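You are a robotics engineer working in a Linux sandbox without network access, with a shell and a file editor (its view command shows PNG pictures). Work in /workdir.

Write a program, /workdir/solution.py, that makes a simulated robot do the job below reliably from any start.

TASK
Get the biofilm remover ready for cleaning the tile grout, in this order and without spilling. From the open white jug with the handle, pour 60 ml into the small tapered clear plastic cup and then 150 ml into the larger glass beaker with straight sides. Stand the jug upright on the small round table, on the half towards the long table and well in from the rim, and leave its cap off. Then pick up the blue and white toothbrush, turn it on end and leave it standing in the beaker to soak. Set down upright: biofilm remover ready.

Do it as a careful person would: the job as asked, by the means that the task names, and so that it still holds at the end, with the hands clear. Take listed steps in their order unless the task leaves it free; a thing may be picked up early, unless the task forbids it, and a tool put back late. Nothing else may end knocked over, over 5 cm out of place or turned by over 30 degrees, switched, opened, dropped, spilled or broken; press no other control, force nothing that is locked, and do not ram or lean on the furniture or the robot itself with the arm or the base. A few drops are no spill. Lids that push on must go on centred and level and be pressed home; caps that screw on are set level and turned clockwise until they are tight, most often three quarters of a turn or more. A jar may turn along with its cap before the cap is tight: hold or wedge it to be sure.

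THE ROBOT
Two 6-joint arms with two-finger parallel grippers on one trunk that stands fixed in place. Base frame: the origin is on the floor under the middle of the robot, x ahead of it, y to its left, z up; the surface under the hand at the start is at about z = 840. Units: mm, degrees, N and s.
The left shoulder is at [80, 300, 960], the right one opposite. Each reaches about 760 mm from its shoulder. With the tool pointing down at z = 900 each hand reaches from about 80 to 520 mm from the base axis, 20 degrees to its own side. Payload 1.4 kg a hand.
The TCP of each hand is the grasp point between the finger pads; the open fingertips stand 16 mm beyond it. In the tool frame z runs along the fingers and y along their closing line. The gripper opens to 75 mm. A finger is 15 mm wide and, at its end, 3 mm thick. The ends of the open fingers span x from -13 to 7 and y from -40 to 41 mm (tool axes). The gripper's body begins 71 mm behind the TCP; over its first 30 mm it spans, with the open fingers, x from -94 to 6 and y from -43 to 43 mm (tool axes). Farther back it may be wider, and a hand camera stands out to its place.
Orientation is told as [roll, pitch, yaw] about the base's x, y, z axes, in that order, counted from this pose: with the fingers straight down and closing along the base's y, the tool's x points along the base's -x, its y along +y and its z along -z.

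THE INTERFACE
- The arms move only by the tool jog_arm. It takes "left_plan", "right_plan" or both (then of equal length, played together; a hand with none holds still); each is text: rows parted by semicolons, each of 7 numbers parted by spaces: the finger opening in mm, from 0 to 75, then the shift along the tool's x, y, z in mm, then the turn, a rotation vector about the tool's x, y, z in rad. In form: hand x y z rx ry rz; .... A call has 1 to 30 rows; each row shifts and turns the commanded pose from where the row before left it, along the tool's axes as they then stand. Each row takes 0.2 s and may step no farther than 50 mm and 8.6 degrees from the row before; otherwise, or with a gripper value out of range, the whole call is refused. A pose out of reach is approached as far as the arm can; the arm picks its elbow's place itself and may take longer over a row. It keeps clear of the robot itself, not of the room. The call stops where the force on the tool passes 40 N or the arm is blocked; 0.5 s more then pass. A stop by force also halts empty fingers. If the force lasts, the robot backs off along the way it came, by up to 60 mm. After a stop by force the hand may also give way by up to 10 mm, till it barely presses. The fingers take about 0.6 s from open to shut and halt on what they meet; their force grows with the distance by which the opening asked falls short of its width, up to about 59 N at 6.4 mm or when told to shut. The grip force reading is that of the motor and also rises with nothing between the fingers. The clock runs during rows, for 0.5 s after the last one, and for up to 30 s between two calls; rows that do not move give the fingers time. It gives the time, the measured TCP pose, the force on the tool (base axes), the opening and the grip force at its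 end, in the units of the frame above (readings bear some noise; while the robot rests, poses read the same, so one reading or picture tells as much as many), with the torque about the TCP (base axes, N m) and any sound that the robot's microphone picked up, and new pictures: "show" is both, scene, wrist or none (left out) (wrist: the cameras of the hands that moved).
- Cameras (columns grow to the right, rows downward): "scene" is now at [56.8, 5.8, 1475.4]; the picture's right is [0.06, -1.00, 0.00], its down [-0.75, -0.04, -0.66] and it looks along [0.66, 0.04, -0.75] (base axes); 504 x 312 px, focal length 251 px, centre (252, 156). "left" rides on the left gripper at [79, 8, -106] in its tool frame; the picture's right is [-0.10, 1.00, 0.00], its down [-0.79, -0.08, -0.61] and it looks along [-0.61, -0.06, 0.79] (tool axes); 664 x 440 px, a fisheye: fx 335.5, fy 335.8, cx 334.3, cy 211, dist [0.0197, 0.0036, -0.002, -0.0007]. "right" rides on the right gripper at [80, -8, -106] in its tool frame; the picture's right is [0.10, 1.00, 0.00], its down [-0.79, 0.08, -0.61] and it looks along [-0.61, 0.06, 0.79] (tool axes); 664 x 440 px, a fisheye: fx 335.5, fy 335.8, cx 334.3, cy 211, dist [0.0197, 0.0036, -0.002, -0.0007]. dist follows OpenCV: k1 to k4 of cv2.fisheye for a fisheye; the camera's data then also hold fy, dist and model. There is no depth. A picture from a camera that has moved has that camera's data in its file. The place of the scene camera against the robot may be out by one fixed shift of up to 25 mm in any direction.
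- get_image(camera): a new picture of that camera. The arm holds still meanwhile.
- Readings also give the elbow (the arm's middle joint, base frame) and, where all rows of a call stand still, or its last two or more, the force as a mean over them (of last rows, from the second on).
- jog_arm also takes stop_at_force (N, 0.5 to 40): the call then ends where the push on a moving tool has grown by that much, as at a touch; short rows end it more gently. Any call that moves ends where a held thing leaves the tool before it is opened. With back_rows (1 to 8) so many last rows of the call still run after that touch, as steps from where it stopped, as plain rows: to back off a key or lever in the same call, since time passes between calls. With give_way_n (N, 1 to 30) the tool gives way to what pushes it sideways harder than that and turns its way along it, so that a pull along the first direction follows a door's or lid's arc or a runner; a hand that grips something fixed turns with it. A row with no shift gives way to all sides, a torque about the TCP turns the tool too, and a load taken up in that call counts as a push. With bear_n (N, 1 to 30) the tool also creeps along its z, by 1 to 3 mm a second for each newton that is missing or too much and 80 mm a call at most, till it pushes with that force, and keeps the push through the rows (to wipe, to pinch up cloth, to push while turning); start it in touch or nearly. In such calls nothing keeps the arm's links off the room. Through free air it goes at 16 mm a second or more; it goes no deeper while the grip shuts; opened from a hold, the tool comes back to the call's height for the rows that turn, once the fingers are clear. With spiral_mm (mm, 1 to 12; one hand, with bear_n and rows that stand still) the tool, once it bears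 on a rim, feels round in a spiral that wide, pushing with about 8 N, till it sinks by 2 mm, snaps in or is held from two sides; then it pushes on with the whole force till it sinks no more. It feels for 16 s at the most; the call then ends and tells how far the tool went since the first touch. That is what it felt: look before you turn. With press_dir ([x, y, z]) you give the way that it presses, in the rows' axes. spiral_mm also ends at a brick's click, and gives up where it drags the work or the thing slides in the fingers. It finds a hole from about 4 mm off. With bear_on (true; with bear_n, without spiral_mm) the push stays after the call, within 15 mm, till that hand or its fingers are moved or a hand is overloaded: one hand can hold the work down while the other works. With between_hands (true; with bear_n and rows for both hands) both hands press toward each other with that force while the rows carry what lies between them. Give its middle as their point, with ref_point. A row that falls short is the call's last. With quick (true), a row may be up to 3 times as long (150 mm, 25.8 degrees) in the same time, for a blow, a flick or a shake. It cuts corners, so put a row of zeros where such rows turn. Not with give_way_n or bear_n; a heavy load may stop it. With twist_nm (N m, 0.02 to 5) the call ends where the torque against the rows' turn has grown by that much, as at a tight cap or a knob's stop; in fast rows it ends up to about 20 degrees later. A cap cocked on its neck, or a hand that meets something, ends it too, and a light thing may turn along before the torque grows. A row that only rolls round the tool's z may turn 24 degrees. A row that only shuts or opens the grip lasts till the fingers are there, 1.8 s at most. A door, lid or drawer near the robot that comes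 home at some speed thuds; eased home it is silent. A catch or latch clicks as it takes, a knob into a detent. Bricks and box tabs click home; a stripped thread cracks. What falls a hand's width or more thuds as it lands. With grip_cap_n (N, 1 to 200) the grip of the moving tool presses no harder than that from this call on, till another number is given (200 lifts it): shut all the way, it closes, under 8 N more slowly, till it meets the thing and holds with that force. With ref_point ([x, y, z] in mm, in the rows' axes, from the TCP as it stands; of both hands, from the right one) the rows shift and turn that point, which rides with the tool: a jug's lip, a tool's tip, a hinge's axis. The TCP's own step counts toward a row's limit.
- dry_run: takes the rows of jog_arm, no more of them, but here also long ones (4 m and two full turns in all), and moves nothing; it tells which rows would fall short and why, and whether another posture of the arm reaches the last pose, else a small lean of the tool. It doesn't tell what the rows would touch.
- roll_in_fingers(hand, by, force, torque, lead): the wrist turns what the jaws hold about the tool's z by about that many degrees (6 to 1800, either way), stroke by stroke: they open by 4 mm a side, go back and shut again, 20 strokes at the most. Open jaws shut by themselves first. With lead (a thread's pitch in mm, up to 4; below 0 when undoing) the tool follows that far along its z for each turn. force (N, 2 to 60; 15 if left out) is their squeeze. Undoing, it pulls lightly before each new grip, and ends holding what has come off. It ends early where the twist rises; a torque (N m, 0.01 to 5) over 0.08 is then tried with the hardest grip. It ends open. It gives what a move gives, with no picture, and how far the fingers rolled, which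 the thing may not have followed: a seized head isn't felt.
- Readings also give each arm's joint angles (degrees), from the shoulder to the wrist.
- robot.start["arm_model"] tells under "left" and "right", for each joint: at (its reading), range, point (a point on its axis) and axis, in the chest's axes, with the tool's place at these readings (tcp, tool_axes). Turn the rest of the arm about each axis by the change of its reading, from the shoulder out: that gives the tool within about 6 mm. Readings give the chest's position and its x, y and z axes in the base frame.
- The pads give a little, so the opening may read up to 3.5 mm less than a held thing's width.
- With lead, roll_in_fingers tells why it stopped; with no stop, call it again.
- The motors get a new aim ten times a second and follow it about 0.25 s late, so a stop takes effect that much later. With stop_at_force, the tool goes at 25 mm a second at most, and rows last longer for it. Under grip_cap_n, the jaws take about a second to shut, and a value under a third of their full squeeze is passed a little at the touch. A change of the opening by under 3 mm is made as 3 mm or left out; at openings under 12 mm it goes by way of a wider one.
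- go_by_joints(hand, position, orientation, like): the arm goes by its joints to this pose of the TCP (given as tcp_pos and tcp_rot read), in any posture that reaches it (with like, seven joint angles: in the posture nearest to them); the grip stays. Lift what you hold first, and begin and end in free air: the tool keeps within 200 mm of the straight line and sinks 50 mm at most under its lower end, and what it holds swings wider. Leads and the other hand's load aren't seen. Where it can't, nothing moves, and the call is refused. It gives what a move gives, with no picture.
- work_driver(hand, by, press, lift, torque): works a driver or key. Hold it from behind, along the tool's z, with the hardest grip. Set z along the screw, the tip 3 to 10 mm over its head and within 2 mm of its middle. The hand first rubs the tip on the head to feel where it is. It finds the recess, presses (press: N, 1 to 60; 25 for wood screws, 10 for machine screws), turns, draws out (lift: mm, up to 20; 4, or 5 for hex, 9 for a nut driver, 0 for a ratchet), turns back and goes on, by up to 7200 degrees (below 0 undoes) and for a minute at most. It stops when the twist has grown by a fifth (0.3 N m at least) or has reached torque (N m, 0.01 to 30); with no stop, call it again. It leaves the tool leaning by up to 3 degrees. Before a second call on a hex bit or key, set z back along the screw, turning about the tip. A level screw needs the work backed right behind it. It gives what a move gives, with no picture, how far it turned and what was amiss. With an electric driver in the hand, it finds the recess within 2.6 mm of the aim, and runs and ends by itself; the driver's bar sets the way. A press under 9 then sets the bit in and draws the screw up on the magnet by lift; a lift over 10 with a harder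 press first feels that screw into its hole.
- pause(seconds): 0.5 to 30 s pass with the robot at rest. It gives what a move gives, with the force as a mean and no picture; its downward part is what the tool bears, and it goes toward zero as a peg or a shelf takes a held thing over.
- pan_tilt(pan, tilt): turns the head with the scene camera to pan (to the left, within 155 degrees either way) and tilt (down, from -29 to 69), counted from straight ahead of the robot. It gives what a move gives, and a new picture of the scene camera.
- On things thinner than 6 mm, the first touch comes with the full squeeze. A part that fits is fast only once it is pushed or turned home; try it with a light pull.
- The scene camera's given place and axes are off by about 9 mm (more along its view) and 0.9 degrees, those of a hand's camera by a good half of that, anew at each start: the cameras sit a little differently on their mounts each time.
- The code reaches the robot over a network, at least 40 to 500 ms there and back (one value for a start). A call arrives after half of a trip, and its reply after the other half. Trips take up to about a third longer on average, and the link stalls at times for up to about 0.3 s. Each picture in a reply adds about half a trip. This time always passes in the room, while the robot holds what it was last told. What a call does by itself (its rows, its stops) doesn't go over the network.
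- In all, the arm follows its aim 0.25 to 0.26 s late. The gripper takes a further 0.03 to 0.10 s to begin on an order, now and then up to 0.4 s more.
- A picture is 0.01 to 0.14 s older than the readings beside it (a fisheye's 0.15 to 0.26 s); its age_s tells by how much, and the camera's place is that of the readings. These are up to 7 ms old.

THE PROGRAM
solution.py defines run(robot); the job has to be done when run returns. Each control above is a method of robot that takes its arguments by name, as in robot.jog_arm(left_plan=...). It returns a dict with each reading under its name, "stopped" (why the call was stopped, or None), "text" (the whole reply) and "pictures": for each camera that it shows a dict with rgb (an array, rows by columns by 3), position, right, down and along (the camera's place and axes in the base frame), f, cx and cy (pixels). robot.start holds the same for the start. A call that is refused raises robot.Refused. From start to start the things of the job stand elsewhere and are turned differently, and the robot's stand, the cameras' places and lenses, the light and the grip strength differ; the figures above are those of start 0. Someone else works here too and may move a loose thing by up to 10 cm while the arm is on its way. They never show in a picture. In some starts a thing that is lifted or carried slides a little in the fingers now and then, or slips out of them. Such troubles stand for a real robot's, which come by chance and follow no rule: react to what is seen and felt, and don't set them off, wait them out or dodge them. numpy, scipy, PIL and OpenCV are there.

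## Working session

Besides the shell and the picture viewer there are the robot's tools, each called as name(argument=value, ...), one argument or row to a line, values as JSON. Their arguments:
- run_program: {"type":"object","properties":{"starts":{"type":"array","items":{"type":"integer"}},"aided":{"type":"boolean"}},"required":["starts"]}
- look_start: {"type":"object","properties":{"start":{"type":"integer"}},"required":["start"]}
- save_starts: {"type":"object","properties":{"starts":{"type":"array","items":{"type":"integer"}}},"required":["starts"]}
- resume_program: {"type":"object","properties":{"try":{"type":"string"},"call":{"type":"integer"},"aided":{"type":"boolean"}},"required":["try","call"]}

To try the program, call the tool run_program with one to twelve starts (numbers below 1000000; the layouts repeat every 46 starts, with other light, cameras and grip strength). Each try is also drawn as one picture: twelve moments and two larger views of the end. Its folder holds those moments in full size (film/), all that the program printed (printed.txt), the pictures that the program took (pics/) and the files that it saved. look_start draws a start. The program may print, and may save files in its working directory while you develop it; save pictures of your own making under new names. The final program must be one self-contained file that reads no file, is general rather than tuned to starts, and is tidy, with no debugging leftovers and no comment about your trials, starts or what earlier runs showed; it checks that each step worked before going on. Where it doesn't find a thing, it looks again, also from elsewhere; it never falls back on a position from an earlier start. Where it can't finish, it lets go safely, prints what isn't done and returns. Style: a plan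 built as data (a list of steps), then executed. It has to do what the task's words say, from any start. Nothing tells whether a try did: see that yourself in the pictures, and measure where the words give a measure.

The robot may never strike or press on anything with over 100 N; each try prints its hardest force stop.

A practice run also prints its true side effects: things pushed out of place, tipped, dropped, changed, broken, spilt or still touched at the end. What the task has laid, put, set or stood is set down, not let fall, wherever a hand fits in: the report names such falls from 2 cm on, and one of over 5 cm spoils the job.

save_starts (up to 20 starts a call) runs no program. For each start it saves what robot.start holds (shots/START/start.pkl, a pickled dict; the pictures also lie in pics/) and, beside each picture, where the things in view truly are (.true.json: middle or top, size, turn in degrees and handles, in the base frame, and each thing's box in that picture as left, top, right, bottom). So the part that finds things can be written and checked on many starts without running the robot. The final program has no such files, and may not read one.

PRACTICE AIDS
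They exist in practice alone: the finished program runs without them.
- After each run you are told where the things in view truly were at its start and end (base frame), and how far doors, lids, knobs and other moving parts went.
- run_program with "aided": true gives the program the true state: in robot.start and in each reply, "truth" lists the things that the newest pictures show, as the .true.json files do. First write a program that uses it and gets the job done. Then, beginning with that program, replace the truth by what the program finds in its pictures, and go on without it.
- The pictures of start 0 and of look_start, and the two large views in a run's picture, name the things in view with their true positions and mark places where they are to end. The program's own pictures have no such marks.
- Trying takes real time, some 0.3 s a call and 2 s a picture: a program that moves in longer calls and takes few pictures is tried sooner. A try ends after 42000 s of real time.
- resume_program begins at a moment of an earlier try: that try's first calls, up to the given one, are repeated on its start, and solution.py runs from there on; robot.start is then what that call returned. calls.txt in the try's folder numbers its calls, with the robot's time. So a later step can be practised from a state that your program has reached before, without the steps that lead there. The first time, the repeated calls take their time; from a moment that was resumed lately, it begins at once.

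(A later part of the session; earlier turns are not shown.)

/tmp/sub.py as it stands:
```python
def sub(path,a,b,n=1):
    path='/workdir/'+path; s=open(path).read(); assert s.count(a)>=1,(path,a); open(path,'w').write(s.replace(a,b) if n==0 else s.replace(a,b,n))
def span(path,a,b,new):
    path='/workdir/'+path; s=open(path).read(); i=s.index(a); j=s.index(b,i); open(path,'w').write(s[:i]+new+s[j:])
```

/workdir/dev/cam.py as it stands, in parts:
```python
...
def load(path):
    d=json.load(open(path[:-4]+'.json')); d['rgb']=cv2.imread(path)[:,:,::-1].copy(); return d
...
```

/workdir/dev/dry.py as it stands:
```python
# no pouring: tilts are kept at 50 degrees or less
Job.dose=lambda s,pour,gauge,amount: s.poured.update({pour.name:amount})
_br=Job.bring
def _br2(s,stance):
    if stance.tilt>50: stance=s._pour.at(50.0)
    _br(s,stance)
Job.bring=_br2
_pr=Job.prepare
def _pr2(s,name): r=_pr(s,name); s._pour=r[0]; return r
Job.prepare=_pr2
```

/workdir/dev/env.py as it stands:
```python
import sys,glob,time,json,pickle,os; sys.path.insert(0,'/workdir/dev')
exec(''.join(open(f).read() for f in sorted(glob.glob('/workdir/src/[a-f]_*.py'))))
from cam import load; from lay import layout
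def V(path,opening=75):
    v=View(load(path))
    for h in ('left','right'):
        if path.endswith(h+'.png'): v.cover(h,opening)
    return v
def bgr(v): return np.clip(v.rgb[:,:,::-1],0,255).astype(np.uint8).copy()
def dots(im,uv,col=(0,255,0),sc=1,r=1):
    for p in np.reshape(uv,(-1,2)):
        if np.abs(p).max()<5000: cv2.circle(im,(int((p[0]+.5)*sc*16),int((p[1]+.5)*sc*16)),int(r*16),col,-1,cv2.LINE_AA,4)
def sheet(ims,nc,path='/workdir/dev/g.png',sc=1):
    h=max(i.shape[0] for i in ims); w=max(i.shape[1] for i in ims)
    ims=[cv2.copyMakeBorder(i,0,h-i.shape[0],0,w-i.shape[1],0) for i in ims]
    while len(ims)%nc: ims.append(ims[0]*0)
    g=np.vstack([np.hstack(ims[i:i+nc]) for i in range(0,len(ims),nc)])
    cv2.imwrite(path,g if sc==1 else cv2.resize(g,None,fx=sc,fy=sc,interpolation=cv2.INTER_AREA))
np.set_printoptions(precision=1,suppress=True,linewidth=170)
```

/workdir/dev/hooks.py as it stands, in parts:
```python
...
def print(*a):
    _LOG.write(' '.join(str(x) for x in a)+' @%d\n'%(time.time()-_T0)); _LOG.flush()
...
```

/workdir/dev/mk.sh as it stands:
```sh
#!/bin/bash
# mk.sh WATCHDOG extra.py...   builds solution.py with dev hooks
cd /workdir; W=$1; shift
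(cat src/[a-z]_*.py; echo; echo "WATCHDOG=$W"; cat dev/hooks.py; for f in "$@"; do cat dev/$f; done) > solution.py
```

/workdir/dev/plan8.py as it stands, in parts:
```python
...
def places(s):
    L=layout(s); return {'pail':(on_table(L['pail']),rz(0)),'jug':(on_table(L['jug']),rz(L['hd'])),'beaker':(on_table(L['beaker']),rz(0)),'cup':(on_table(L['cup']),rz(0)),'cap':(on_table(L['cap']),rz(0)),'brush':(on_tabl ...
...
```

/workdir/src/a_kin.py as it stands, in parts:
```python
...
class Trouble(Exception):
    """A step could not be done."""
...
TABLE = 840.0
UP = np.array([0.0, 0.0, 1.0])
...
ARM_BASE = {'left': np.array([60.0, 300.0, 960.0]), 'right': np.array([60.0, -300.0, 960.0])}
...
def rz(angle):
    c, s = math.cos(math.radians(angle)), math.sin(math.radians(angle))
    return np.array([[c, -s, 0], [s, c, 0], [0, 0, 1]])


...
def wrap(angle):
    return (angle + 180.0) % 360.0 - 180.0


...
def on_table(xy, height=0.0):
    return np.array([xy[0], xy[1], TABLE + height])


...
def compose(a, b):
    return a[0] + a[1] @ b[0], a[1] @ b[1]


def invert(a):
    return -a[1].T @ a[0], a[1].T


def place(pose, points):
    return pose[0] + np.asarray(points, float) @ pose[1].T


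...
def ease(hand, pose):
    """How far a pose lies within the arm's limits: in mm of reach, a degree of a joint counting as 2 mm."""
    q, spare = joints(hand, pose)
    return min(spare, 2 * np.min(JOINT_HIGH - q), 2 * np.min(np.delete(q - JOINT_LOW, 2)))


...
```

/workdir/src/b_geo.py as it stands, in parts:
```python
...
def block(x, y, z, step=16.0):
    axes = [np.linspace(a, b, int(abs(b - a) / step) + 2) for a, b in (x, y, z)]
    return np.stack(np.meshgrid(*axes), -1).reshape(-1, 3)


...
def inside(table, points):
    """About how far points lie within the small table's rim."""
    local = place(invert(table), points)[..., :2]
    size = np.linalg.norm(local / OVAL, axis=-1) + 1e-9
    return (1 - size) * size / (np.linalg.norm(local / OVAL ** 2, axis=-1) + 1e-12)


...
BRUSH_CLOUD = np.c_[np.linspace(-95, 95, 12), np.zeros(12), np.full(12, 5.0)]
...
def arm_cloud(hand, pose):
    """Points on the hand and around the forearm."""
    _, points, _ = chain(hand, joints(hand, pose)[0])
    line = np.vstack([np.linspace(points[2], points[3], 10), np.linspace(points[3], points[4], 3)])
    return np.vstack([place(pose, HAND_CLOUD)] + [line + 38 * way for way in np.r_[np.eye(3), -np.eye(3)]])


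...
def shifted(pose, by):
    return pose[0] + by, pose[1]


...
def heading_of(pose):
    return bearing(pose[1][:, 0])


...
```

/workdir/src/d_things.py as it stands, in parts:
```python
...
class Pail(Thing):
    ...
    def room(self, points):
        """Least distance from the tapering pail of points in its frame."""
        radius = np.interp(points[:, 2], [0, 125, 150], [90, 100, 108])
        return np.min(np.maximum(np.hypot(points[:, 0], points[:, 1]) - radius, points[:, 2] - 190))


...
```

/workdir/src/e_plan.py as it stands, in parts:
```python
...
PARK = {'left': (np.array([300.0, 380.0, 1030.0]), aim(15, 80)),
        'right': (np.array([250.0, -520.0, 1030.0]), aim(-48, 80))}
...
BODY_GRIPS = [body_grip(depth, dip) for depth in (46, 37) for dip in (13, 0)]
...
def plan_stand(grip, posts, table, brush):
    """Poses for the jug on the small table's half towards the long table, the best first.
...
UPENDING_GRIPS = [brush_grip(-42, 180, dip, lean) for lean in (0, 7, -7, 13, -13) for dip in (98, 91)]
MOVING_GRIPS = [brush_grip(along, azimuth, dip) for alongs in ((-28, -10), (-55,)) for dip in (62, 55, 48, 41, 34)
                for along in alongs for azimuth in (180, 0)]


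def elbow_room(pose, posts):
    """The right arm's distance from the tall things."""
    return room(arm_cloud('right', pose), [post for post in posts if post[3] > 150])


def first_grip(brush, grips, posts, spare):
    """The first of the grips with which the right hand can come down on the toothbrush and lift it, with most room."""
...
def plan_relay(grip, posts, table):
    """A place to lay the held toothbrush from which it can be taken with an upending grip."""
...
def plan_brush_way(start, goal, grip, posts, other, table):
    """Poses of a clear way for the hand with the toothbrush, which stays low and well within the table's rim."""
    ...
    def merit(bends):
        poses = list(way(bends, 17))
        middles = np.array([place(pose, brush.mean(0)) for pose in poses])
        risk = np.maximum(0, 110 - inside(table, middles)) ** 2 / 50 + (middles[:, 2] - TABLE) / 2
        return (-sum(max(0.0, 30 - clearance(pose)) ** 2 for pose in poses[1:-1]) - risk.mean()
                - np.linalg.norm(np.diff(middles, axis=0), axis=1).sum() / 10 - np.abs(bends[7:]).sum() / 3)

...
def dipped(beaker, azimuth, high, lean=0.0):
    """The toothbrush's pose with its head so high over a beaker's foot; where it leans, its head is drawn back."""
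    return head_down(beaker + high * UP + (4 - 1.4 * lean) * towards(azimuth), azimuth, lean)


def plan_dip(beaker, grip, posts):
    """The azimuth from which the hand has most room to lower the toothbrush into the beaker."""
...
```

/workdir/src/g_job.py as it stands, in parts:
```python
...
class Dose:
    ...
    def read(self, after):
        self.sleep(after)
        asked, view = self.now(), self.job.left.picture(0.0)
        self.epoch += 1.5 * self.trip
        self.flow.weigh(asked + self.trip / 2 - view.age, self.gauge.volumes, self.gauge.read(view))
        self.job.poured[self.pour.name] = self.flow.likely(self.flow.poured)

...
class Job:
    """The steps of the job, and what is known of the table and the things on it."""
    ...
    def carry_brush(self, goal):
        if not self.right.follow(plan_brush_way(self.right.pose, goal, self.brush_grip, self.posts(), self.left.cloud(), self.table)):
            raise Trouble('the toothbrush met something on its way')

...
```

```bash
cd /workdir; cat dev/t_pl.py | head -12 | cut -c1-260; cat > dev/t_relay.py <<'E'
exec(open('/workdir/dev/env.py').read()); exec(open('/workdir/src/g_job.py').read())
def P_(st):
    th={}
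    for c in ['scene','left','right']:
        for t in json.load(open(f'/workdir/shots/{st}/pics/000_{c}.true.json'))['things']: th.setdefault(t['name'],t)
    b=on_table(th['lab beaker']['centre']); f=lambda n,k=0:(on_table(th[n]['centre']),rz(th[n]['yaw']+k))
    return dict(jug=f('biofilm remover jug',180),beaker=f('lab beaker'),cup=f('dosing cup'),brush=f('toothbrush'),cap=(b+[-27,-329,0],rz(0)),pail=(b+[202,-236,0],rz(0))),(b+[72,-228,0],rz(45))
def expo(poses,grip,table):
    M=np.array([place(compose(p,invert(grip)),[0,0,5]) for p in poses]); ins=inside(table,M); h=M[:,2]-TABLE
    P=1/(1+np.exp((ins-12-0.25*h)/8)); L=np.linalg.norm(np.gradient(M,axis=0),axis=1)
    return 'len %3.0f risk %3.0f min %3.0f h %3.0f'%(L.sum(),(P*L).sum(),ins[3:].min(),h.max()),(P*L).sum()
tot=[]
for st in map(int,sys.argv[2:]):
    j=Job.__new__(Job); j.places,j.table=P_(st); del j.places['jug']; other=arm_cloud('left',PARK['left'])
    grip=BODY_GRIPS[1+2*(st%2)]; j.places['jug']=next(plan_stand(grip,j.posts(),j.table,j.places['brush']))
    brush,posts=j.places['brush'],j.posts('brush'); out='%d jug %s'%(st,j.places['jug'][0][:2].round()); t=time.time()
    try:
        g=first_grip(brush,UPENDING_GRIPS,posts,8); r1=0
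        if g is None:
            g=first_grip(brush,MOVING_GRIPS,posts,10)
            new=plan_relay(brush,g,posts,j.table) if 'brush' in plan_relay.__code__.co_varnames[:1] else plan_relay(g,posts,j.table)
            H=globals().get('BRUSH_HOVER',45); a,b=shifted(compose(brush,g),H*UP),shifted(compose(new,g),H*UP)
            way=[a]+plan_brush_way(a,b,g,posts,other,j.table); s,r1=expo(way,g,j.table)
            out+=' dip %.0f relay %s turn %4.0f room %2.0f %s'%(math.degrees(math.asin(-g[1][2,2])),new[0][:2].round(),wrap(heading_of(new)-heading_of(brush)),min(elbow_room(p,posts) for p in way),s); brush=new
            g=first_grip(brush,UPENDING_GRIPS,posts,8)
        r2=0
        if sys.argv[1]=='2':
            bk=j.places['beaker'][0]; az=plan_dip(bk,g,posts); a=shifted(compose(brush,g),globals().get('BRUSH_HOVER',45)*UP); b=shifted(compose(dipped(bk,az,128),g),12*UP)
            way=[a]+plan_brush_way(a,b,g,posts,other,j.table); s,r2=expo(way,g,j.table); out+=' | room %2.0f '%min(elbow_room(p,posts) for p in way)+s
        tot.append((r1,r2))
    except Trouble as e: out+=' ## '+str(e)
    print(out,'%.0fs'%(time.time()-t),flush=True)
print('mean',np.mean(tot,0))
E
(timeout 500 python3 dev/t_relay.py 1 0 2 4 8 12 14 16 20 22 34 > /tmp/ra.txt 2>&1 &); timeout 500 python3 dev/t_relay.py 1 1 5 7 13 23 25 39 41 43 45 > /tmp/rb.txt 2>&1; sleep 20; cat /tmp/ra.txt /tmp/rb.txt
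```

```text
exec(open('/workdir/dev/rec.py').read())
def P_(st):
    th={}
    for c in ['scene','left','right']:
        for t in json.load(open(f'/workdir/shots/{st}/pics/000_{c}.true.json'))['things']: th.setdefault(t['name'],t)
    th.setdefault('tablet pail',dict(centre=np.array(th['lab beaker']['centre'])+[202,-236,0],yaw=0))
    return {k:(on_table(th[n]['centre']),rz(th[n]['yaw']+180*(k=='jug'))) for k,n in {**TRUE,'pail':'tablet pail'}.items() if n in th}
if __name__=='__main__':
  for st in range(46):
    P=P_(st); best=None
    for gi,g in enumerate(BODY_GRIPS):
        site=Site(P,g); pl=plan_pours(site,'cup',P['cup'][0])
0 jug [ 626. -116.] dip 55 relay [ 473. -321.] turn -120 room 20 len 358 risk  64 min  36 h  92 12s
2 jug [ 670. -144.] dip 34 relay [ 522. -316.] turn -120 room 20 len 367 risk  43 min  46 h  97 12s
4 jug [ 637. -127.] dip 34 relay [ 508. -357.] turn -120 room  7 len 367 risk 168 min   8 h  81 11s
8 jug [ 643. -187.] dip 48 relay [ 501. -337.] turn   35 room 28 len 210 risk   3 min  66 h  50 10s
12 jug [602. -91.] dip 34 relay [ 473. -321.] turn -120 room 10 len 492 risk 154 min  20 h  93 10s
14 jug [ 653. -143.] dip 55 relay [ 508. -329.] turn -135 room 18 len 352 risk  98 min  26 h 112 8s
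16 jug [ 635. -227.] dip 41 relay [ 473. -283.] turn   26 room 27 len 166 risk   0 min  69 h  50 8s
20 jug [ 618. -107.] dip 55 relay [ 487. -307.] turn -135 room 15 len 390 risk 146 min  19 h 110 8s
22 jug [ 610. -219.] dip 34 relay [ 473. -392.] turn -111 room 21 len 300 risk  21 min  43 h  79 9s
34 jug [ 619. -173.] 0s
mean [69.6  0. ]
1 jug [ 627. -132.] dip 62 relay [ 473. -293.] turn -135 room 29 len 328 risk  78 min  33 h 103 13s
5 jug [ 635. -140.] dip 62 relay [ 473. -266.] turn -134 room 27 len 246 risk   4 min  53 h  64 17s
7 jug [ 619. -156.] dip 62 relay [ 473. -321.] turn -118 room 27 len 311 risk  48 min  32 h  65 18s
13 jug [ 678. -152.] dip 48 relay [ 536. -329.] turn   40 room 31 len 238 risk   3 min  66 h  50 17s
23 jug [ 635. -124.] dip 62 relay [ 487. -280.] turn -156 room 24 len 244 risk   6 min  53 h  80 17s
25 jug [619. -86.] dip 62 relay [ 487. -237.] turn   41 room 29 len 245 risk  15 min  45 h  51 16s
39 jug [643. -99.] dip 34 relay [ 473. -321.] turn -120 room 27 len 374 risk  35 min  47 h  91 10s
41 jug [ 690. -173.] dip 55 relay [ 517. -294.] turn -135 room 34 len 291 risk  61 min  38 h  88 7s
43 jug [ 662. -184.] dip 41 relay [ 508. -357.] turn -107 room 32 len 349 risk  17 min  39 h  71 7s
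45 jug [ 654. -138.] dip 62 relay [ 508. -286.] turn -110 room 24 len 321 risk  21 min  39 h  71 9s
mean [28.7  0. ]
```

```bash
cd /workdir; grep -n "def plan_relay" -A28 src/e_plan.py; grep -n "JOINT_LOW\b.*=" src/a_kin.py; grep -n "plan_relay\|45 \* UP" src/g_job.py
```

```text
349:def plan_relay(grip, posts, table):
350-    """A place to lay the held toothbrush from which it can be taken with an upending grip."""
351-    spots = place(table, block((-340, 200), (-240, 240), (0, 0), 20)[::2])
352-    spots = spots[(inside(table, spots) > 30) & (np.linalg.norm((spots - ARM_BASE['right'])[:, :2], axis=1) < 580)]
353-    found = []
354-    for spot in spots:
355-        for heading in range(0, 360, 15):
356-            brush = (spot, rz(heading))
357-            cloud = place(brush, BRUSH_CLOUD)
358-            free = min(room(cloud, posts), inside(table, cloud).min())
359-            if free > 25 and first_grip(brush, [grip], posts, 16) is not None:
360-                for rank, second in enumerate(UPENDING_GRIPS[::2]):
361-                    if first_grip(brush, [second], posts, 16) is not None:
362-                        poses = [compose(brush, g) for g in (grip, second)]
363-                        spare = min(ease('right', pose) for pose in poses)
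364-                        wide = min(elbow_room(pose, posts) for pose in poses)
365-                        found.append((5 * rank + max(0, 40 - spare) + 0.5 * max(0, 55 - free) + 0.5 * max(0, 70 - wide), brush))
366-                        break
367-    if not found:
368-        raise Trouble('there is no place to lay the toothbrush for a new grip')
369-    return min(found, key=lambda one: one[0])[1]
370-
371-
372-def plan_brush_way(start, goal, grip, posts, other, table):
373-    """Poses of a clear way for the hand with the toothbrush, which stays low and well within the table's rim."""
374-    tree, brush, line = cKDTree(other), place(invert(grip), BRUSH_CLOUD), [start] + joint_line('right', start, goal)
375-
376-    def way(bends, count):
377-        """The straight way bent by half a wave and a whole one, with the hand turning early or late."""
29:JOINT_LOW = np.array([-148.0, -88.0, 15.0, -88.0, -88.0, -118.0])
478:        above = shifted(compose(self.places['brush'], grip), 45 * UP)
491:        arm.follow([shifted(pose, 10 * UP + away / 2), shifted(pose, 45 * UP + away)], 12)
505:        self.carry_brush(shifted(compose(plan_relay(self.brush_grip, self.posts(), self.table), self.brush_grip), 45 * UP))
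```

```bash
cd /workdir; cat > /tmp/a.py <<'E'
import sys; sys.argv=['x','1']
exec(open('/workdir/dev/t_relay.py').read().split('tot=[]')[0])
for st in (0,4,12,14):
    j=Job.__new__(Job); j.places,table=P_(st); j.table=table; del j.places['jug']
    grip=BODY_GRIPS[1+2*(st%2)]; j.places['jug']=next(plan_stand(grip,j.posts(),j.table,j.places['brush']))
    b0,posts=j.places['brush'],j.posts('brush'); grip=first_grip(b0,MOVING_GRIPS,posts,10)
    spots = place(table, block((-340, 200), (-240, 240), (0, 0), 14)[::2])
    spots = spots[(inside(table, spots) > 30) & (np.linalg.norm((spots - ARM_BASE['right'])[:, :2], axis=1) < 580)]
    print(st,b0[0],heading_of(b0),grip[0])
    for heading in range(-180,180,15):
        F=[]
        for spot in spots:
            brush=(spot,rz(heading)); cloud=place(brush,BRUSH_CLOUD); free=min(room(cloud,posts),inside(table,cloud).min())
            if free>15 and first_grip(brush,[grip],posts,10) is not None:
                for rank,second in enumerate(UPENDING_GRIPS[::2]):
                    if first_grip(brush,[second],posts,10) is not None:
                        poses=[compose(brush,g) for g in(grip,second)]; sp=[ease('right',p) for p in poses]; wide=min(elbow_room(p,posts) for p in poses)
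                        F.append((5*rank+max(0,40-min(sp))+.5*max(0,55-free)+.5*max(0,70-wide),rank,*sp,free,wide,*spot[:2])); break
        if F: print('   ',heading,len(F),np.round(min(F)))
E
python3 /tmp/a.py
```

```text
0 [516. -49. 840.] -135.0 [-6.6 -0.  17.1]
    -135 3 [  60.    3.  124.   40.   17.   19.  487. -295.]
    -120 23 [  33.    1.   89.   38.   24.   48.  507. -334.]
    -105 59 [  26.    0.   64.   40.   20.   53.  487. -334.]
    -90 69 [  15.    0.   42.   62.   27.   68.  439. -285.]
    -75 18 [  40.    0.   15.   61.   36.   59.  478. -266.]
    75 2 [  54.    0.   15.   59.   20.   48.  487. -334.]
    90 67 [   7.    0.   40.   53.   48.   63.  478. -305.]
    105 84 [   3.    0.   77.   40.   50.   89.  478. -305.]
    120 53 [  15.    2.  100.   38.   49.  100.  497. -305.]
    135 14 [  37.    4.  115.   39.   23.   77.  497. -266.]
4 [552. -85. 840.] -135.0 [-18.6  -0.   14.8]
    -120 17 [  45.    3.   67.   39.   22.   45.  532. -360.]
    -105 52 [  30.    1.   39.   45.   33.   44.  532. -360.]
    -90 24 [  43.    0.   34.   37.   26.   25.  503. -253.]
    90 34 [  24.    0.   40.   39.   21.   59.  493. -360.]
    105 62 [  13.    2.   66.   42.   50.   79.  513. -341.]
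    120 25 [  35.    4.   75.   40.   25.   93.  513. -321.]
12 [516. -49. 840.] -135.0 [-0.6 -0.  14.8]
    -135 3 [  61.    3.   88.   40.   17.   18.  487. -295.]
    -120 19 [  33.    1.   67.   38.   24.   48.  507. -334.]
    -105 58 [  25.    1.   48.   52.   46.   39.  516. -324.]
    -90 37 [  36.    0.   41.   44.   26.   27.  468. -217.]
    90 17 [  46.    0.   28.   42.   18.   39.  487. -353.]
    105 74 [   3.    0.   56.   40.   50.   81.  478. -305.]
    120 54 [  15.    2.   71.   38.   49.   90.  497. -305.]
    135 14 [  37.    4.   81.   39.   23.   75.  497. -266.]
14 [552. -85. 840.] -135.0 [-51.6  -0.   17.1]
    -120 15 [  47.    3.   63.   39.   22.   42.  532. -360.]
    -105 50 [  29.    1.   43.   47.   19.   58.  532. -380.]
    -90 52 [  17.    0.   46.   57.   27.   65.  474. -321.]
    -75 7 [  40.    0.   20.   54.   23.   62.  503. -292.]
    75 14 [  24.    0.   29.   50.   31.   70.  513. -341.]
    90 64 [   1.    0.   53.   43.   53.   73.  503. -312.]
    105 65 [  13.    2.   81.   42.   50.  100.  513. -341.]
    120 25 [  35.    4.   93.   40.   25.  106.  513. -321.]
```

```bash
cd /workdir; cat > /tmp/e3.py <<'E'
exec(open('/tmp/sub.py').read())
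span('src/e_plan.py','def plan_relay(','    if not found:\n        raise Trouble(\'there is no place to lay','''def plan_relay(now, grip, posts, table):
    """A place to lay the held toothbrush from which it can be taken with an upending grip, with little turning."""
    spots = place(table, block((-340, 200), (-240, 240), (0, 0), 16)[::2])
    spots = spots[(inside(table, spots) > 40) & (np.linalg.norm((spots - ARM_BASE['right'])[:, :2], axis=1) < 580)]
    found = []
    for spot in spots:
        for heading in range(0, 360, 15):
            brush = (spot, rz(heading))
            cloud = place(brush, BRUSH_CLOUD)
            free = min(room(cloud, posts), inside(table, cloud).min())
            if free > 22 and first_grip(brush, [grip], posts, 16) is not None:
                for rank, second in enumerate(UPENDING_GRIPS[::2]):
                    if first_grip(brush, [second], posts, 16) is not None:
                        poses = [compose(brush, g) for g in (grip, second)]
                        spare = min(ease('right', pose) for pose in poses)
                        wide = min(elbow_room(pose, posts) for pose in poses)
                        found.append((5 * rank + max(0, 40 - spare) + 0.5 * max(0, 50 - free) + 0.5 * max(0, 60 - wide)
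                                      + 0.3 * max(0, 80 - inside(table, spot)) + 0.4 * abs(wrap(heading - heading_of(now))), brush))
                        break
''')
sub('src/e_plan.py','''        risk = np.maximum(0, 110 - inside(table, middles)) ** 2 / 50 + (middles[:, 2] - TABLE) / 2
''','''        high, margin = middles[:, 2] - TABLE, inside(table, middles)
        risk = np.maximum(0, 110 - margin) ** 2 / 50 + np.maximum(0, 45 + high / 4 - margin) ** 2 + high / 2
''')
sub('src/g_job.py','''        self.carry_brush(shifted(compose(plan_relay(self.brush_grip, self.posts(), self.table), self.brush_grip), 45 * UP))
''','''        spot = plan_relay(compose(self.right.pose, invert(self.brush_grip)), self.brush_grip, self.posts(), self.table)
        self.carry_brush(shifted(compose(spot, self.brush_grip), BRUSH_HOVER * UP))
''')
sub('src/g_job.py','shifted(pose, 45 * UP + away)','shifted(pose, BRUSH_HOVER * UP + away)')
sub('src/e_plan.py','''MOVING_GRIPS = [''','''BRUSH_HOVER = 38.0
MOVING_GRIPS = [''')
s=open('/workdir/src/e_plan.py').read()
s=s.replace('BRUSH_HOVER = 38.0\n','').replace('''                for along in alongs for azimuth in (180, 0)]
''','''                for along in alongs for azimuth in (180, 0)]
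BRUSH_HOVER = 38.0
''')
open('/workdir/src/e_plan.py','w').write(s)
sub('dev/t_relay.py',"plan_relay(brush,g,posts,j.table) if 'brush' in plan_relay.__code__.co_varnames[:1] else plan_relay(g,posts,j.table)","plan_relay(brush,g,posts,j.table)")
E
python3 /tmp/e3.py; (timeout 560 python3 dev/t_relay.py 2 0 2 4 8 12 14 16 20 22 34 > /tmp/ra.txt 2>&1 &); timeout 540 python3 dev/t_relay.py 2 1 5 7 13 23 25 39 41 43 45 > /tmp/rb.txt 2>&1; sleep 20; cat /tmp/ra.txt /tmp/rb.txt
```

```text
0 jug [ 626. -116.] dip 55 relay [ 471. -298.] turn   45 room 20 len 335 risk  31 min  48 h  79 | room 27 len 661 risk 162 min  23 h 235 23s
2 jug [ 670. -144.] dip 34 relay [ 528. -333.] turn   30 room 20 len 488 risk  35 min  62 h  68 | room 33 len 791 risk 126 min  24 h 374 58s
4 jug [ 637. -127.] dip 34 relay [ 528. -355.] turn   30 room  7 len 385 risk  75 min  26 h  71 | room 17 len 606 risk 192 min  25 h 235 25s
8 jug [ 643. -187.] dip 48 relay [ 515. -368.] turn   20 room 28 len 252 risk   3 min  64 h  43 | room 30 len 686 risk 120 min  23 h 235 23s
12 jug [602. -91.] dip 34 relay [ 515. -341.] turn   30 room 10 len 592 risk  52 min  43 h 111 | room 21 len 620 risk 192 min  25 h 235 23s
14 jug [ 653. -143.] dip 55 relay [ 506. -334.] turn   45 room 18 len 394 risk  30 min  36 h  86 | room 19 len 577 risk 166 min  24 h 235 18s
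16 jug [ 635. -227.] dip 41 relay [ 504. -379.] turn   11 room 27 len 232 risk   0 min  88 h  43 | room 42 len 680 risk 121 min  23 h 241 19s
20 jug [ 618. -107.] dip 55 relay [ 504. -330.] turn   45 room 15 len 384 risk  34 min  34 h  92 | room 27 len 676 risk 187 min  24 h 235 26s
22 jug [ 610. -219.] dip 34 relay [ 472. -302.] turn   39 room 21 len 289 risk   8 min  53 h  87 | room 21 len 487 risk 137 min  23 h 235 25s
34 jug [ 619. -173.] | room 14 len 386 risk 137 min  23 h 262 11s
mean [ 26.8 154. ]
1 jug [ 627. -132.] dip 62 relay [ 471. -298.] turn   45 room 27 len 357 risk  31 min  53 h  74 | room 23 len 609 risk 148 min  23 h 235 25s
5 jug [ 635. -140.] dip 62 relay [ 471. -275.] turn   46 room 27 len 200 risk   2 min  64 h  52 | room 33 len 627 risk 120 min  23 h 235 24s
7 jug [ 619. -156.] dip 62 relay [ 460. -287.] turn   47 room 27 len 256 risk   9 min  50 h  78 | room 26 len 559 risk 134 min  23 h 235 27s
13 jug [ 678. -152.] dip 48 relay [ 539. -322.] turn   40 room 33 len 231 risk   3 min  68 h  43 | room 34 len 766 risk 120 min  23 h 235 22s
23 jug [ 635. -124.] dip 62 relay [ 471. -298.] turn   24 room 24 len 250 risk   3 min  59 h  58 | room 31 len 626 risk 133 min  23 h 235 29s
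25 jug [619. -86.] dip 62 relay [ 515. -249.] turn   41 room 30 len 271 risk  14 min  60 h  61 | room 44 len 597 risk 121 min  23 h 257 25s
39 jug [643. -99.] dip 34 relay [ 515. -319.] turn   30 room 27 len 367 risk  27 min  62 h  90 | room 30 len 601 risk 127 min  23 h 235 26s
41 jug [ 690. -173.] dip 55 relay [ 509. -287.] turn   45 room 28 len 320 risk  31 min  47 h  57 | room 29 len 567 risk 136 min  24 h 235 19s
43 jug [ 662. -184.] dip 41 relay [ 507. -267.] turn   43 room 30 len 156 risk   3 min  64 h  43 | room 25 len 494 risk 130 min  23 h 235 20s
45 jug [ 654. -138.] dip 62 relay [ 495. -252.] turn   55 room 24 len 267 risk   4 min  48 h  62 | room 24 len 572 risk 132 min  23 h 235 21s
mean [ 12.6 130.1]
```

```bash
cd /workdir; cat dev/aid2.py | cut -c1-200; dev/mk.sh 3000 aid2.py log1.py; (timeout 500 python3 dev/mock2.py 18 4 34 27 > /tmp/ma.txt 2>&1 &) ; timeout 500 python3 dev/mock2.py 39 45 24 9 > /tmp/mb.txt 2>&1; sleep 30; cat /tmp/ma.txt /tmp/mb.txt | cut -c1-600
```

```text
# perception replaced by truth: for the mock only
def _find(s,name,views,radius=None): s.places[name]=true_pose(s.robot,name); return True
def _find_table(v): return (true_pose(SPY[0],'beaker')[0]+[72,-228,0],rz(45)),1.0
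SPY=[]; _i3=Job.__init__
def _init3(s,robot): _i3(s,robot); SPY.append(robot)
Job.__init__=_init3; Job.find=_find; find_table=_find_table
match_level=lambda v,p:(v.pose,0.0); register=lambda *a:(0.0,0.0); time.sleep=lambda x:None
Job.close_look=lambda s,*a: True
Gauge.is_gone=lambda s,v: False
nudge=lambda v,t,p,d:(p,1.0); locate=lambda v,t,p,*a:(p,1.0)
Job.brush_stands=lambda s: True
def _dose(s,pour,gauge,amount):
    d=Dose(s,pour,gauge,amount); d.sleep=lambda x:None; d.read(0); d.tip(pour.onset+2); d.tip(pour.onset+8); d.tip(pour.onset-3); s.poured[pour.name]=amount; d.onset()
Job.dose=_dose
18  | 19 18 35 60 71 72 111 117 112 112 113 h81 | 110 106 113 128 134 120 100 80 67 60 51 33 18 18 18 18 18 18 h235 OK Biof
4  | 20 19 21 25 33 47 66 85 97 99 104 104 100 100 99 h108 | 98 94 103 118 114 99 78 59 48 43 40 33 23 17 17 17 17 17 17 h235 OK Biof
34  | 71 72 75 80 86 92 100 111 124 140 158 186 218 287 273 209 149 113 73 29 29 29 29 29 29 h409 OK Biof
27  | 34 33 39 53 65 78 89 98 105 108 122 122 122 h73 | 120 116 132 162 178 166 139 107 82 75 80 85 87 83 72 53 25 25 25 25 25 25 h235 OK Biof
39  | 19 18 35 63 78 83 82 114 122 122 122 h82 | 120 116 126 140 142 119 98 77 69 81 90 86 75 55 27 26 27 27 27 26 h234 OK Biof
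45  | 45 44 50 57 62 67 87 87 h82 | 86 84 72 65 63 72 85 88 76 62 41 29 29 29 29 29 29 h235 OK Biof
24  | 19 18 29 46 57 64 69 80 80 h70 | 79 76 63 63 70 80 81 76 66 50 28 28 28 28 28 28 h235 OK Biof
9  | 20 19 35 59 74 82 89 98 90 90 90 h81 | 89 85 108 148 161 142 120 96 77 73 82 89 88 80 64 40 25 25 25 25 25 25 h235 OK Biof
```

```bash
cd /workdir; cp -r src bak/src_ctx13b; dev/mk.sh 5000 log1.py dry.py; python3 -c "import ast;ast.parse(open('solution.py').read())"
```

```text
(no output)
```

run_program(
  starts=[64,70,85,91,50,82,86,73,80,55,79,58],
  aided=true,
)

```text
start 64: the program ran to its end; ended at 324 s after 173 calls; force stops 0; side effects: none; picture: runs/031_start64/film.png
truly, at the start (base frame, mm): biofilm remover jug middle [553.0, -182.0, 938.0], turned -137.0 degrees; dosing cup middle [711.0, -93.0, 874.0], turned -44.0 degrees; lab beaker middle [621.0, 32.0, 887.0], turned 135.0 degrees; round table end top [730.0, -158.0, 840.0], turned 135.0 degrees; toothbrush middle [516.0, -49.0, 848.0], turned -135.0 degrees; jug cap middle [594.0, -297.0, 851.0], turned 135.0 degrees; stirring rod middle [665.0, 396.0, 843.0], turned 143.0 degrees; measuring jug middle [403.0, 615.0, 912.0], turned 155.0 degrees; pail handle middle [756.0, -271.0, 912.0], turned to -0.0 degrees (shut 0.0, open 251.0); meter hood middle [625.0, 639.0, 904.0], turned to -0.0 degrees (shut 0.0, open 105.0); tablet pail middle [823.0, -204.0, 930.0], turned 135.0 degrees
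truly, at the end (base frame, mm): biofilm remover jug middle [608.0, -113.0, 938.0], turned -111.0 degrees; dosing cup middle [711.0, -93.0, 874.0], turned -44.0 degrees; lab beaker middle [621.0, 32.0, 887.0], turned 135.0 degrees; round table end top [730.0, -158.0, 840.0], turned 135.0 degrees; toothbrush middle [635.0, 46.0, 931.0], turned -145.0 degrees; stirring rod middle [665.0, 396.0, 843.0], turned 143.0 degrees; jug cap middle [594.0, -297.0, 851.0], turned 135.0 degrees
truly, parts that move: pail handle turns from 0 (shut) to 251 (open) degrees: -0 at the start, -0 to -0 on the way, -0 at the end; meter hood turns from 0 (shut) to 105 (open) degrees: -0 at the start, -0 to -0 on the way, -0 at the end

start 70: the program ran to its end; ended at 341 s after 163 calls; force stops 0; side effects: none; picture: runs/031_start70/film.png
truly, at the start (base frame, mm): biofilm remover jug middle [542.0, -172.0, 938.0], turned 119.0 degrees; dosing cup middle [699.0, -61.0, 874.0], turned 130.0 degrees; lab beaker middle [621.0, 32.0, 887.0], turned 135.0 degrees; round table end top [730.0, -158.0, 840.0], turned 135.0 degrees; toothbrush middle [516.0, -49.0, 848.0], turned -135.0 degrees; jug cap middle [594.0, -297.0, 851.0], turned 135.0 degrees; stirring rod middle [665.0, 396.0, 843.0], turned 143.0 degrees; measuring jug middle [403.0, 615.0, 912.0], turned 155.0 degrees; pail handle middle [756.0, -271.0, 912.0], turned to -0.0 degrees (shut 0.0, open 251.0); meter hood middle [625.0, 639.0, 904.0], turned to -0.0 degrees (shut 0.0, open 105.0); tablet pail middle [823.0, -204.0, 930.0], turned 135.0 degrees
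truly, at the end (base frame, mm): biofilm remover jug middle [631.0, -125.0, 938.0], turned 148.0 degrees; dosing cup middle [699.0, -61.0, 874.0], turned 130.0 degrees; lab beaker middle [621.0, 32.0, 887.0], turned 135.0 degrees; round table end top [730.0, -158.0, 840.0], turned 135.0 degrees; toothbrush middle [594.0, 33.0, 927.0], turned 6.0 degrees; measuring jug middle [403.0, 615.0, 912.0], turned 155.0 degrees; stirring rod middle [665.0, 396.0, 843.0], turned 143.0 degrees; meter hood middle [625.0, 639.0, 904.0], turned to -0.0 degrees (shut 0.0, open 105.0)
truly, parts that move: pail handle turns from 0 (shut) to 251 (open) degrees: -0 at the start, -0 to -0 on the way, -0 at the end; meter hood turns from 0 (shut) to 105 (open) degrees: -0 at the start, -0 to -0 on the way, -0 at the end

start 85: the program ran to its end; ended at 389 s after 221 calls; force stops 0; side effects: none; picture: runs/031_start85/film.png
truly, at the start (base frame, mm): biofilm remover jug middle [590.0, -158.0, 938.0], turned -12.0 degrees; dosing cup middle [756.0, -28.0, 874.0], turned -44.0 degrees; lab beaker middle [621.0, 32.0, 887.0], turned 135.0 degrees; round table end top [730.0, -158.0, 840.0], turned 135.0 degrees; toothbrush middle [516.0, -49.0, 848.0], turned -135.0 degrees; jug cap middle [594.0, -297.0, 851.0], turned 135.0 degrees; stirring rod middle [665.0, 396.0, 843.0], turned 143.0 degrees; measuring jug middle [403.0, 615.0, 912.0], turned 155.0 degrees; pail handle middle [756.0, -271.0, 912.0], turned to -0.0 degrees (shut 0.0, open 251.0); meter hood middle [625.0, 639.0, 904.0], turned to -0.0 degrees (shut 0.0, open 105.0); tablet pail middle [823.0, -204.0, 930.0], turned 135.0 degrees
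truly, at the end (base frame, mm): biofilm remover jug middle [646.0, -97.0, 938.0], turned -162.0 degrees; dosing cup middle [756.0, -28.0, 874.0], turned -44.0 degrees; lab beaker middle [621.0, 32.0, 887.0], turned 135.0 degrees; round table end top [730.0, -158.0, 840.0], turned 135.0 degrees; toothbrush middle [623.0, 53.0, 931.0], turned -90.0 degrees; measuring jug middle [403.0, 615.0, 912.0], turned 155.0 degrees; stirring rod middle [665.0, 396.0, 843.0], turned 143.0 degrees; meter hood middle [625.0, 639.0, 904.0], turned to -0.0 degrees (shut 0.0, open 105.0)
truly, parts that move: pail handle turns from 0 (shut) to 251 (open) degrees: -0 at the start, -0 to -0 on the way, -0 at the end; meter hood turns from 0 (shut) to 105 (open) degrees: -0 at the start, -0 to -0 on the way, -0 at the end

start 91: the program ran to its end; ended at 296 s after 155 calls; force stops 0; side effects: none; picture: runs/031_start91/film.png
truly, at the start (base frame, mm): biofilm remover jug middle [624.0, -158.0, 938.0], turned -139.0 degrees; dosing cup middle [724.0, -49.0, 874.0], turned -145.0 degrees; lab beaker middle [656.0, 67.0, 887.0], turned 135.0 degrees; toothbrush middle [556.0, -46.0, 848.0], turned -145.0 degrees; jug cap middle [629.0, -262.0, 851.0], turned 135.0 degrees; stirring rod middle [700.0, 431.0, 843.0], turned 143.0 degrees; measuring jug middle [438.0, 651.0, 912.0], turned 155.0 degrees; pail handle middle [792.0, -236.0, 912.0], turned to -0.0 degrees (shut 0.0, open 251.0)
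truly, at the end (base frame, mm): biofilm remover jug middle [668.0, -109.0, 938.0], turned 166.0 degrees; dosing cup middle [724.0, -49.0, 874.0], turned -145.0 degrees; lab beaker middle [656.0, 67.0, 887.0], turned 135.0 degrees; round table end top [766.0, -122.0, 840.0], turned 135.0 degrees; toothbrush middle [672.0, 79.0, 931.0], turned -150.0 degrees; stirring rod middle [700.0, 431.0, 843.0], turned 143.0 degrees
truly, parts that move: pail handle turns from 0 (shut) to 251 (open) degrees: -0 at the start, -0 to -0 on the way, -0 at the end

start 50: the program ran to its end; ended at 590 s after 237 calls; force stops 0; side effects: none; picture: runs/031_start50/film.png
truly, at the start (base frame, mm): biofilm remover jug middle [612.0, -193.0, 938.0], turned -109.0 degrees; dosing cup middle [733.0, -132.0, 874.0], turned 16.0 degrees; lab beaker middle [656.0, -4.0, 887.0], turned 135.0 degrees; round table end top [766.0, -193.0, 840.0], turned 135.0 degrees; toothbrush middle [552.0, -85.0, 848.0], turned -135.0 degrees; jug cap middle [629.0, -332.0, 851.0], turned 135.0 degrees; measuring jug middle [438.0, 580.0, 912.0], turned 155.0 degrees; stirring rod middle [700.0, 361.0, 843.0], turned 143.0 degrees; pail handle middle [792.0, -307.0, 912.0], turned to -0.0 degrees (shut 0.0, open 251.0); meter hood middle [660.0, 603.0, 904.0], turned to -0.0 degrees (shut 0.0, open 105.0)
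truly, at the end (base frame, mm): biofilm remover jug middle [629.0, -129.0, 938.0], turned -112.0 degrees; dosing cup middle [733.0, -132.0, 874.0], turned 16.0 degrees; lab beaker middle [656.0, -4.0, 887.0], turned 135.0 degrees; round table end top [766.0, -193.0, 840.0], turned 135.0 degrees; toothbrush middle [512.0, -339.0, 848.0], turned -75.0 degrees; measuring jug middle [438.0, 580.0, 912.0], turned 155.0 degrees; stirring rod middle [700.0, 361.0, 843.0], turned 143.0 degrees; meter hood middle [660.0, 603.0, 904.0], turned to -0.0 degrees (shut 0.0, open 105.0)
truly, parts that move: pail handle turns from 0 (shut) to 251 (open) degrees: -0 at the start, -0 to -0 on the way, -0 at the end; meter hood turns from 0 (shut) to 105 (open) degrees: -0 at the start, -0 to -0 on the way, -0 at the end

start 82: the program ran to its end; ended at 346 s after 190 calls; force stops 0; side effects: none; picture: runs/031_start82/film.png
truly, at the start (base frame, mm): biofilm remover jug middle [638.0, -173.0, 938.0], turned -46.0 degrees; dosing cup middle [774.0, -18.0, 874.0], turned -34.0 degrees; lab beaker middle [656.0, -4.0, 887.0], turned 135.0 degrees; round table end top [766.0, -193.0, 840.0], turned 135.0 degrees; toothbrush middle [530.0, -128.0, 848.0], turned 38.0 degrees; jug cap middle [629.0, -332.0, 851.0], turned 135.0 degrees; measuring jug middle [438.0, 580.0, 912.0], turned 155.0 degrees; stirring rod middle [700.0, 361.0, 843.0], turned 143.0 degrees; pail handle middle [792.0, -307.0, 912.0], turned to -0.0 degrees (shut 0.0, open 251.0); meter hood middle [660.0, 603.0, 904.0], turned to -0.0 degrees (shut 0.0, open 105.0)
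truly, at the end (base frame, mm): biofilm remover jug middle [678.0, -130.0, 938.0], turned -169.0 degrees; dosing cup middle [774.0, -18.0, 874.0], turned -34.0 degrees; lab beaker middle [657.0, -4.0, 887.0], turned 135.0 degrees; round table end top [766.0, -193.0, 840.0], turned 135.0 degrees; toothbrush middle [674.0, 6.0, 931.0], turned -152.0 degrees; stirring rod middle [700.0, 361.0, 843.0], turned 143.0 degrees; meter hood middle [660.0, 603.0, 904.0], turned to -0.0 degrees (shut 0.0, open 105.0)
truly, parts that move: pail handle turns from 0 (shut) to 251 (open) degrees: -0 at the start, -0 to -0 on the way, -0 at the end; meter hood turns from 0 (shut) to 105 (open) degrees: -0 at the start, -0 to -0 on the way, -0 at the end

start 86: the program ran to its end; ended at 308 s after 162 calls; force stops 0; side effects: none; picture: runs/031_start86/film.png
truly, at the start (base frame, mm): biofilm remover jug middle [544.0, -80.0, 938.0], turned -125.0 degrees; dosing cup middle [686.0, 10.0, 874.0], turned 153.0 degrees; lab beaker middle [621.0, 102.0, 887.0], turned 135.0 degrees; round table end top [730.0, -87.0, 840.0], turned 135.0 degrees; toothbrush middle [516.0, 21.0, 848.0], turned -135.0 degrees; jug cap middle [594.0, -226.0, 851.0], turned 135.0 degrees; stirring rod middle [665.0, 467.0, 843.0], turned 143.0 degrees; pail handle middle [756.0, -201.0, 912.0], turned to -0.0 degrees (shut 0.0, open 251.0); measuring jug middle [403.0, 686.0, 912.0], turned 155.0 degrees
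truly, at the end (base frame, mm): biofilm remover jug middle [618.0, -59.0, 938.0], turned 162.0 degrees; dosing cup middle [686.0, 10.0, 874.0], turned 153.0 degrees; lab beaker middle [621.0, 102.0, 887.0], turned 135.0 degrees; toothbrush middle [636.0, 115.0, 931.0], turned -145.0 degrees; stirring rod middle [665.0, 467.0, 843.0], turned 143.0 degrees
truly, parts that move: pail handle turns from 0 (shut) to 251 (open) degrees: -0 at the start, -0 to -0 on the way, -0 at the end

start 73: the program ran to its end; ended at 500 s after 251 calls; force stops 0; side effects: none; picture: runs/031_start73/film.png
truly, at the start (base frame, mm): biofilm remover jug middle [590.0, -94.0, 938.0], turned 65.0 degrees; dosing cup middle [735.0, 25.0, 874.0], turned 79.0 degrees; lab beaker middle [621.0, 102.0, 887.0], turned 135.0 degrees; round table end top [730.0, -87.0, 840.0], turned 135.0 degrees; toothbrush middle [507.0, -12.0, 848.0], turned 29.0 degrees; jug cap middle [594.0, -226.0, 851.0], turned 135.0 degrees; stirring rod middle [665.0, 467.0, 843.0], turned 143.0 degrees; pail handle middle [756.0, -201.0, 912.0], turned to -0.0 degrees (shut 0.0, open 251.0); measuring jug middle [403.0, 686.0, 912.0], turned 155.0 degrees
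truly, at the end (base frame, mm): biofilm remover jug middle [632.0, -51.0, 938.0], turned 180.0 degrees; dosing cup middle [735.0, 25.0, 874.0], turned 79.0 degrees; lab beaker middle [632.0, 45.0, 887.0], turned 135.0 degrees; round table end top [730.0, -87.0, 840.0], turned 135.0 degrees; toothbrush middle [650.0, 41.0, 931.0], turned 168.0 degrees; stirring rod middle [665.0, 467.0, 843.0], turned 143.0 degrees
truly, parts that move: pail handle turns from 0 (shut) to 251 (open) degrees: -0 at the start, -0 to -0 on the way, -0 at the end

start 80: the program ran to its end; ended at 529 s after 257 calls; force stops 0; side effects: toothbrush on the floor; beaker broken; dosing cup was pushed out of place; picture: runs/031_start80/film.png
truly, at the start (base frame, mm): biofilm remover jug middle [551.0, -155.0, 938.0], turned 102.0 degrees; dosing cup middle [758.0, 20.0, 874.0], turned -107.0 degrees; lab beaker middle [621.0, 32.0, 887.0], turned 135.0 degrees; round table end top [730.0, -158.0, 840.0], turned 135.0 degrees; toothbrush middle [589.0, -49.0, 848.0], turned -36.0 degrees; jug cap middle [594.0, -297.0, 851.0], turned 135.0 degrees; stirring rod middle [665.0, 396.0, 843.0], turned 143.0 degrees; measuring jug middle [403.0, 615.0, 912.0], turned 155.0 degrees; pail handle middle [756.0, -271.0, 912.0], turned to -0.0 degrees (shut 0.0, open 251.0); meter hood middle [625.0, 639.0, 904.0], turned to -0.0 degrees (shut 0.0, open 105.0); tablet pail middle [823.0, -204.0, 930.0], turned 135.0 degrees
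truly, at the end (base frame, mm): biofilm remover jug middle [750.0, -9.0, 938.0], turned 165.0 degrees; dosing cup middle [797.0, 78.0, 874.0], turned -88.0 degrees; lab beaker middle [-5726.0, 155.0, -60046.0], turned -89.0 degrees; round table end top [730.0, -158.0, 840.0], turned 135.0 degrees; toothbrush middle [565.0, 287.0, 7.0], turned -89.0 degrees; measuring jug middle [403.0, 615.0, 912.0], turned 155.0 degrees; stirring rod middle [665.0, 396.0, 843.0], turned 143.0 degrees; meter hood middle [625.0, 639.0, 904.0], turned to -0.0 degrees (shut 0.0, open 105.0); jug cap middle [594.0, -297.0, 851.0], turned 135.0 degrees
truly, parts that move: pail handle turns from 0 (shut) to 251 (open) degrees: -0 at the start, -0 to -0 on the way, -0 at the end; meter hood turns from 0 (shut) to 105 (open) degrees: -0 at the start, -0 to -0 on the way, -0 at the end

start 55: the program ran to its end; ended at 294 s after 184 calls; force stops 0; side effects: none; picture: runs/031_start55/film.png
truly, at the start (base frame, mm): biofilm remover jug middle [636.0, -55.0, 938.0], turned -35.0 degrees; dosing cup middle [783.0, 26.0, 874.0], turned 167.0 degrees; lab beaker middle [656.0, 67.0, 887.0], turned 135.0 degrees; round table end top [766.0, -122.0, 840.0], turned 135.0 degrees; toothbrush middle [552.0, -14.0, 848.0], turned -135.0 degrees; jug cap middle [629.0, -262.0, 851.0], turned 135.0 degrees; stirring rod middle [700.0, 431.0, 843.0], turned 143.0 degrees; measuring jug middle [438.0, 651.0, 912.0], turned 155.0 degrees; pail handle middle [792.0, -236.0, 912.0], turned to -0.0 degrees (shut 0.0, open 251.0)
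truly, at the end (base frame, mm): biofilm remover jug middle [667.0, -78.0, 938.0], turned -161.0 degrees; dosing cup middle [783.0, 26.0, 874.0], turned 167.0 degrees; lab beaker middle [657.0, 67.0, 887.0], turned 135.0 degrees; round table end top [766.0, -122.0, 840.0], turned 135.0 degrees; toothbrush middle [675.0, 75.0, 931.0], turned -157.0 degrees
truly, parts that move: pail handle turns from 0 (shut) to 251 (open) degrees: -0 at the start, -0 to 22.2 on the way, -0 at the end

start 79: the program ran to its end; ended at 320 s after 171 calls; force stops 0; side effects: none; picture: runs/031_start79/film.png
truly, at the start (base frame, mm): biofilm remover jug middle [619.0, -135.0, 938.0], turned -88.0 degrees; dosing cup middle [758.0, -24.0, 874.0], turned -51.0 degrees; lab beaker middle [621.0, 32.0, 887.0], turned 135.0 degrees; round table end top [730.0, -158.0, 840.0], turned 135.0 degrees; toothbrush middle [516.0, -49.0, 848.0], turned -135.0 degrees; jug cap middle [594.0, -297.0, 851.0], turned 135.0 degrees; stirring rod middle [665.0, 396.0, 843.0], turned 143.0 degrees; measuring jug middle [403.0, 615.0, 912.0], turned 155.0 degrees; pail handle middle [756.0, -271.0, 912.0], turned to -0.0 degrees (shut 0.0, open 251.0); meter hood middle [625.0, 639.0, 904.0], turned to -0.0 degrees (shut 0.0, open 105.0); tablet pail middle [823.0, -204.0, 930.0], turned 135.0 degrees
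truly, at the end (base frame, mm): biofilm remover jug middle [637.0, -122.0, 938.0], turned -163.0 degrees; dosing cup middle [758.0, -24.0, 874.0], turned -51.0 degrees; lab beaker middle [674.0, -3.0, 887.0], turned 135.0 degrees; round table end top [730.0, -158.0, 840.0], turned 135.0 degrees; toothbrush middle [688.0, 11.0, 931.0], turned -147.0 degrees; stirring rod middle [665.0, 396.0, 843.0], turned 143.0 degrees; meter hood middle [625.0, 639.0, 904.0], turned to -0.0 degrees (shut 0.0, open 105.0)
truly, parts that move: pail handle turns from 0 (shut) to 251 (open) degrees: -0 at the start, -0 to 2 on the way, -0 at the end; meter hood turns from 0 (shut) to 105 (open) degrees: -0 at the start, -0 to -0 on the way, -0 at the end

start 58: the program ran to its end; ended at 402 s after 197 calls; force stops 0; side effects: none; picture: runs/031_start58/film.png
truly, at the start (base frame, mm): biofilm remover jug middle [541.0, -128.0, 938.0], turned -147.0 degrees; dosing cup middle [704.0, -86.0, 874.0], turned 167.0 degrees; lab beaker middle [621.0, 32.0, 887.0], turned 135.0 degrees; round table end top [730.0, -158.0, 840.0], turned 135.0 degrees; toothbrush middle [516.0, -49.0, 848.0], turned -135.0 degrees; jug cap middle [594.0, -297.0, 851.0], turned 135.0 degrees; stirring rod middle [665.0, 396.0, 843.0], turned 143.0 degrees; measuring jug middle [403.0, 615.0, 912.0], turned 155.0 degrees; pail handle middle [756.0, -271.0, 912.0], turned to -0.0 degrees (shut 0.0, open 251.0); meter hood middle [625.0, 639.0, 904.0], turned to -0.0 degrees (shut 0.0, open 105.0); tablet pail middle [823.0, -204.0, 930.0], turned 135.0 degrees
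truly, at the end (base frame, mm): biofilm remover jug middle [613.0, -86.0, 938.0], turned -108.0 degrees; dosing cup middle [704.0, -86.0, 874.0], turned 167.0 degrees; lab beaker middle [621.0, 32.0, 887.0], turned 135.0 degrees; round table end top [730.0, -158.0, 840.0], turned 135.0 degrees; toothbrush middle [640.0, 36.0, 931.0], turned -176.0 degrees; measuring jug middle [403.0, 615.0, 912.0], turned 155.0 degrees; stirring rod middle [665.0, 396.0, 843.0], turned 143.0 degrees; meter hood middle [625.0, 639.0, 904.0], turned to -0.0 degrees (shut 0.0, open 105.0)
truly, parts that move: pail handle turns from 0 (shut) to 251 (open) degrees: -0 at the start, -0 to -0 on the way, -0 at the end; meter hood turns from 0 (shut) to 105 (open) degrees: -0 at the start, -0 to -0 on the way, -0 at the end
```

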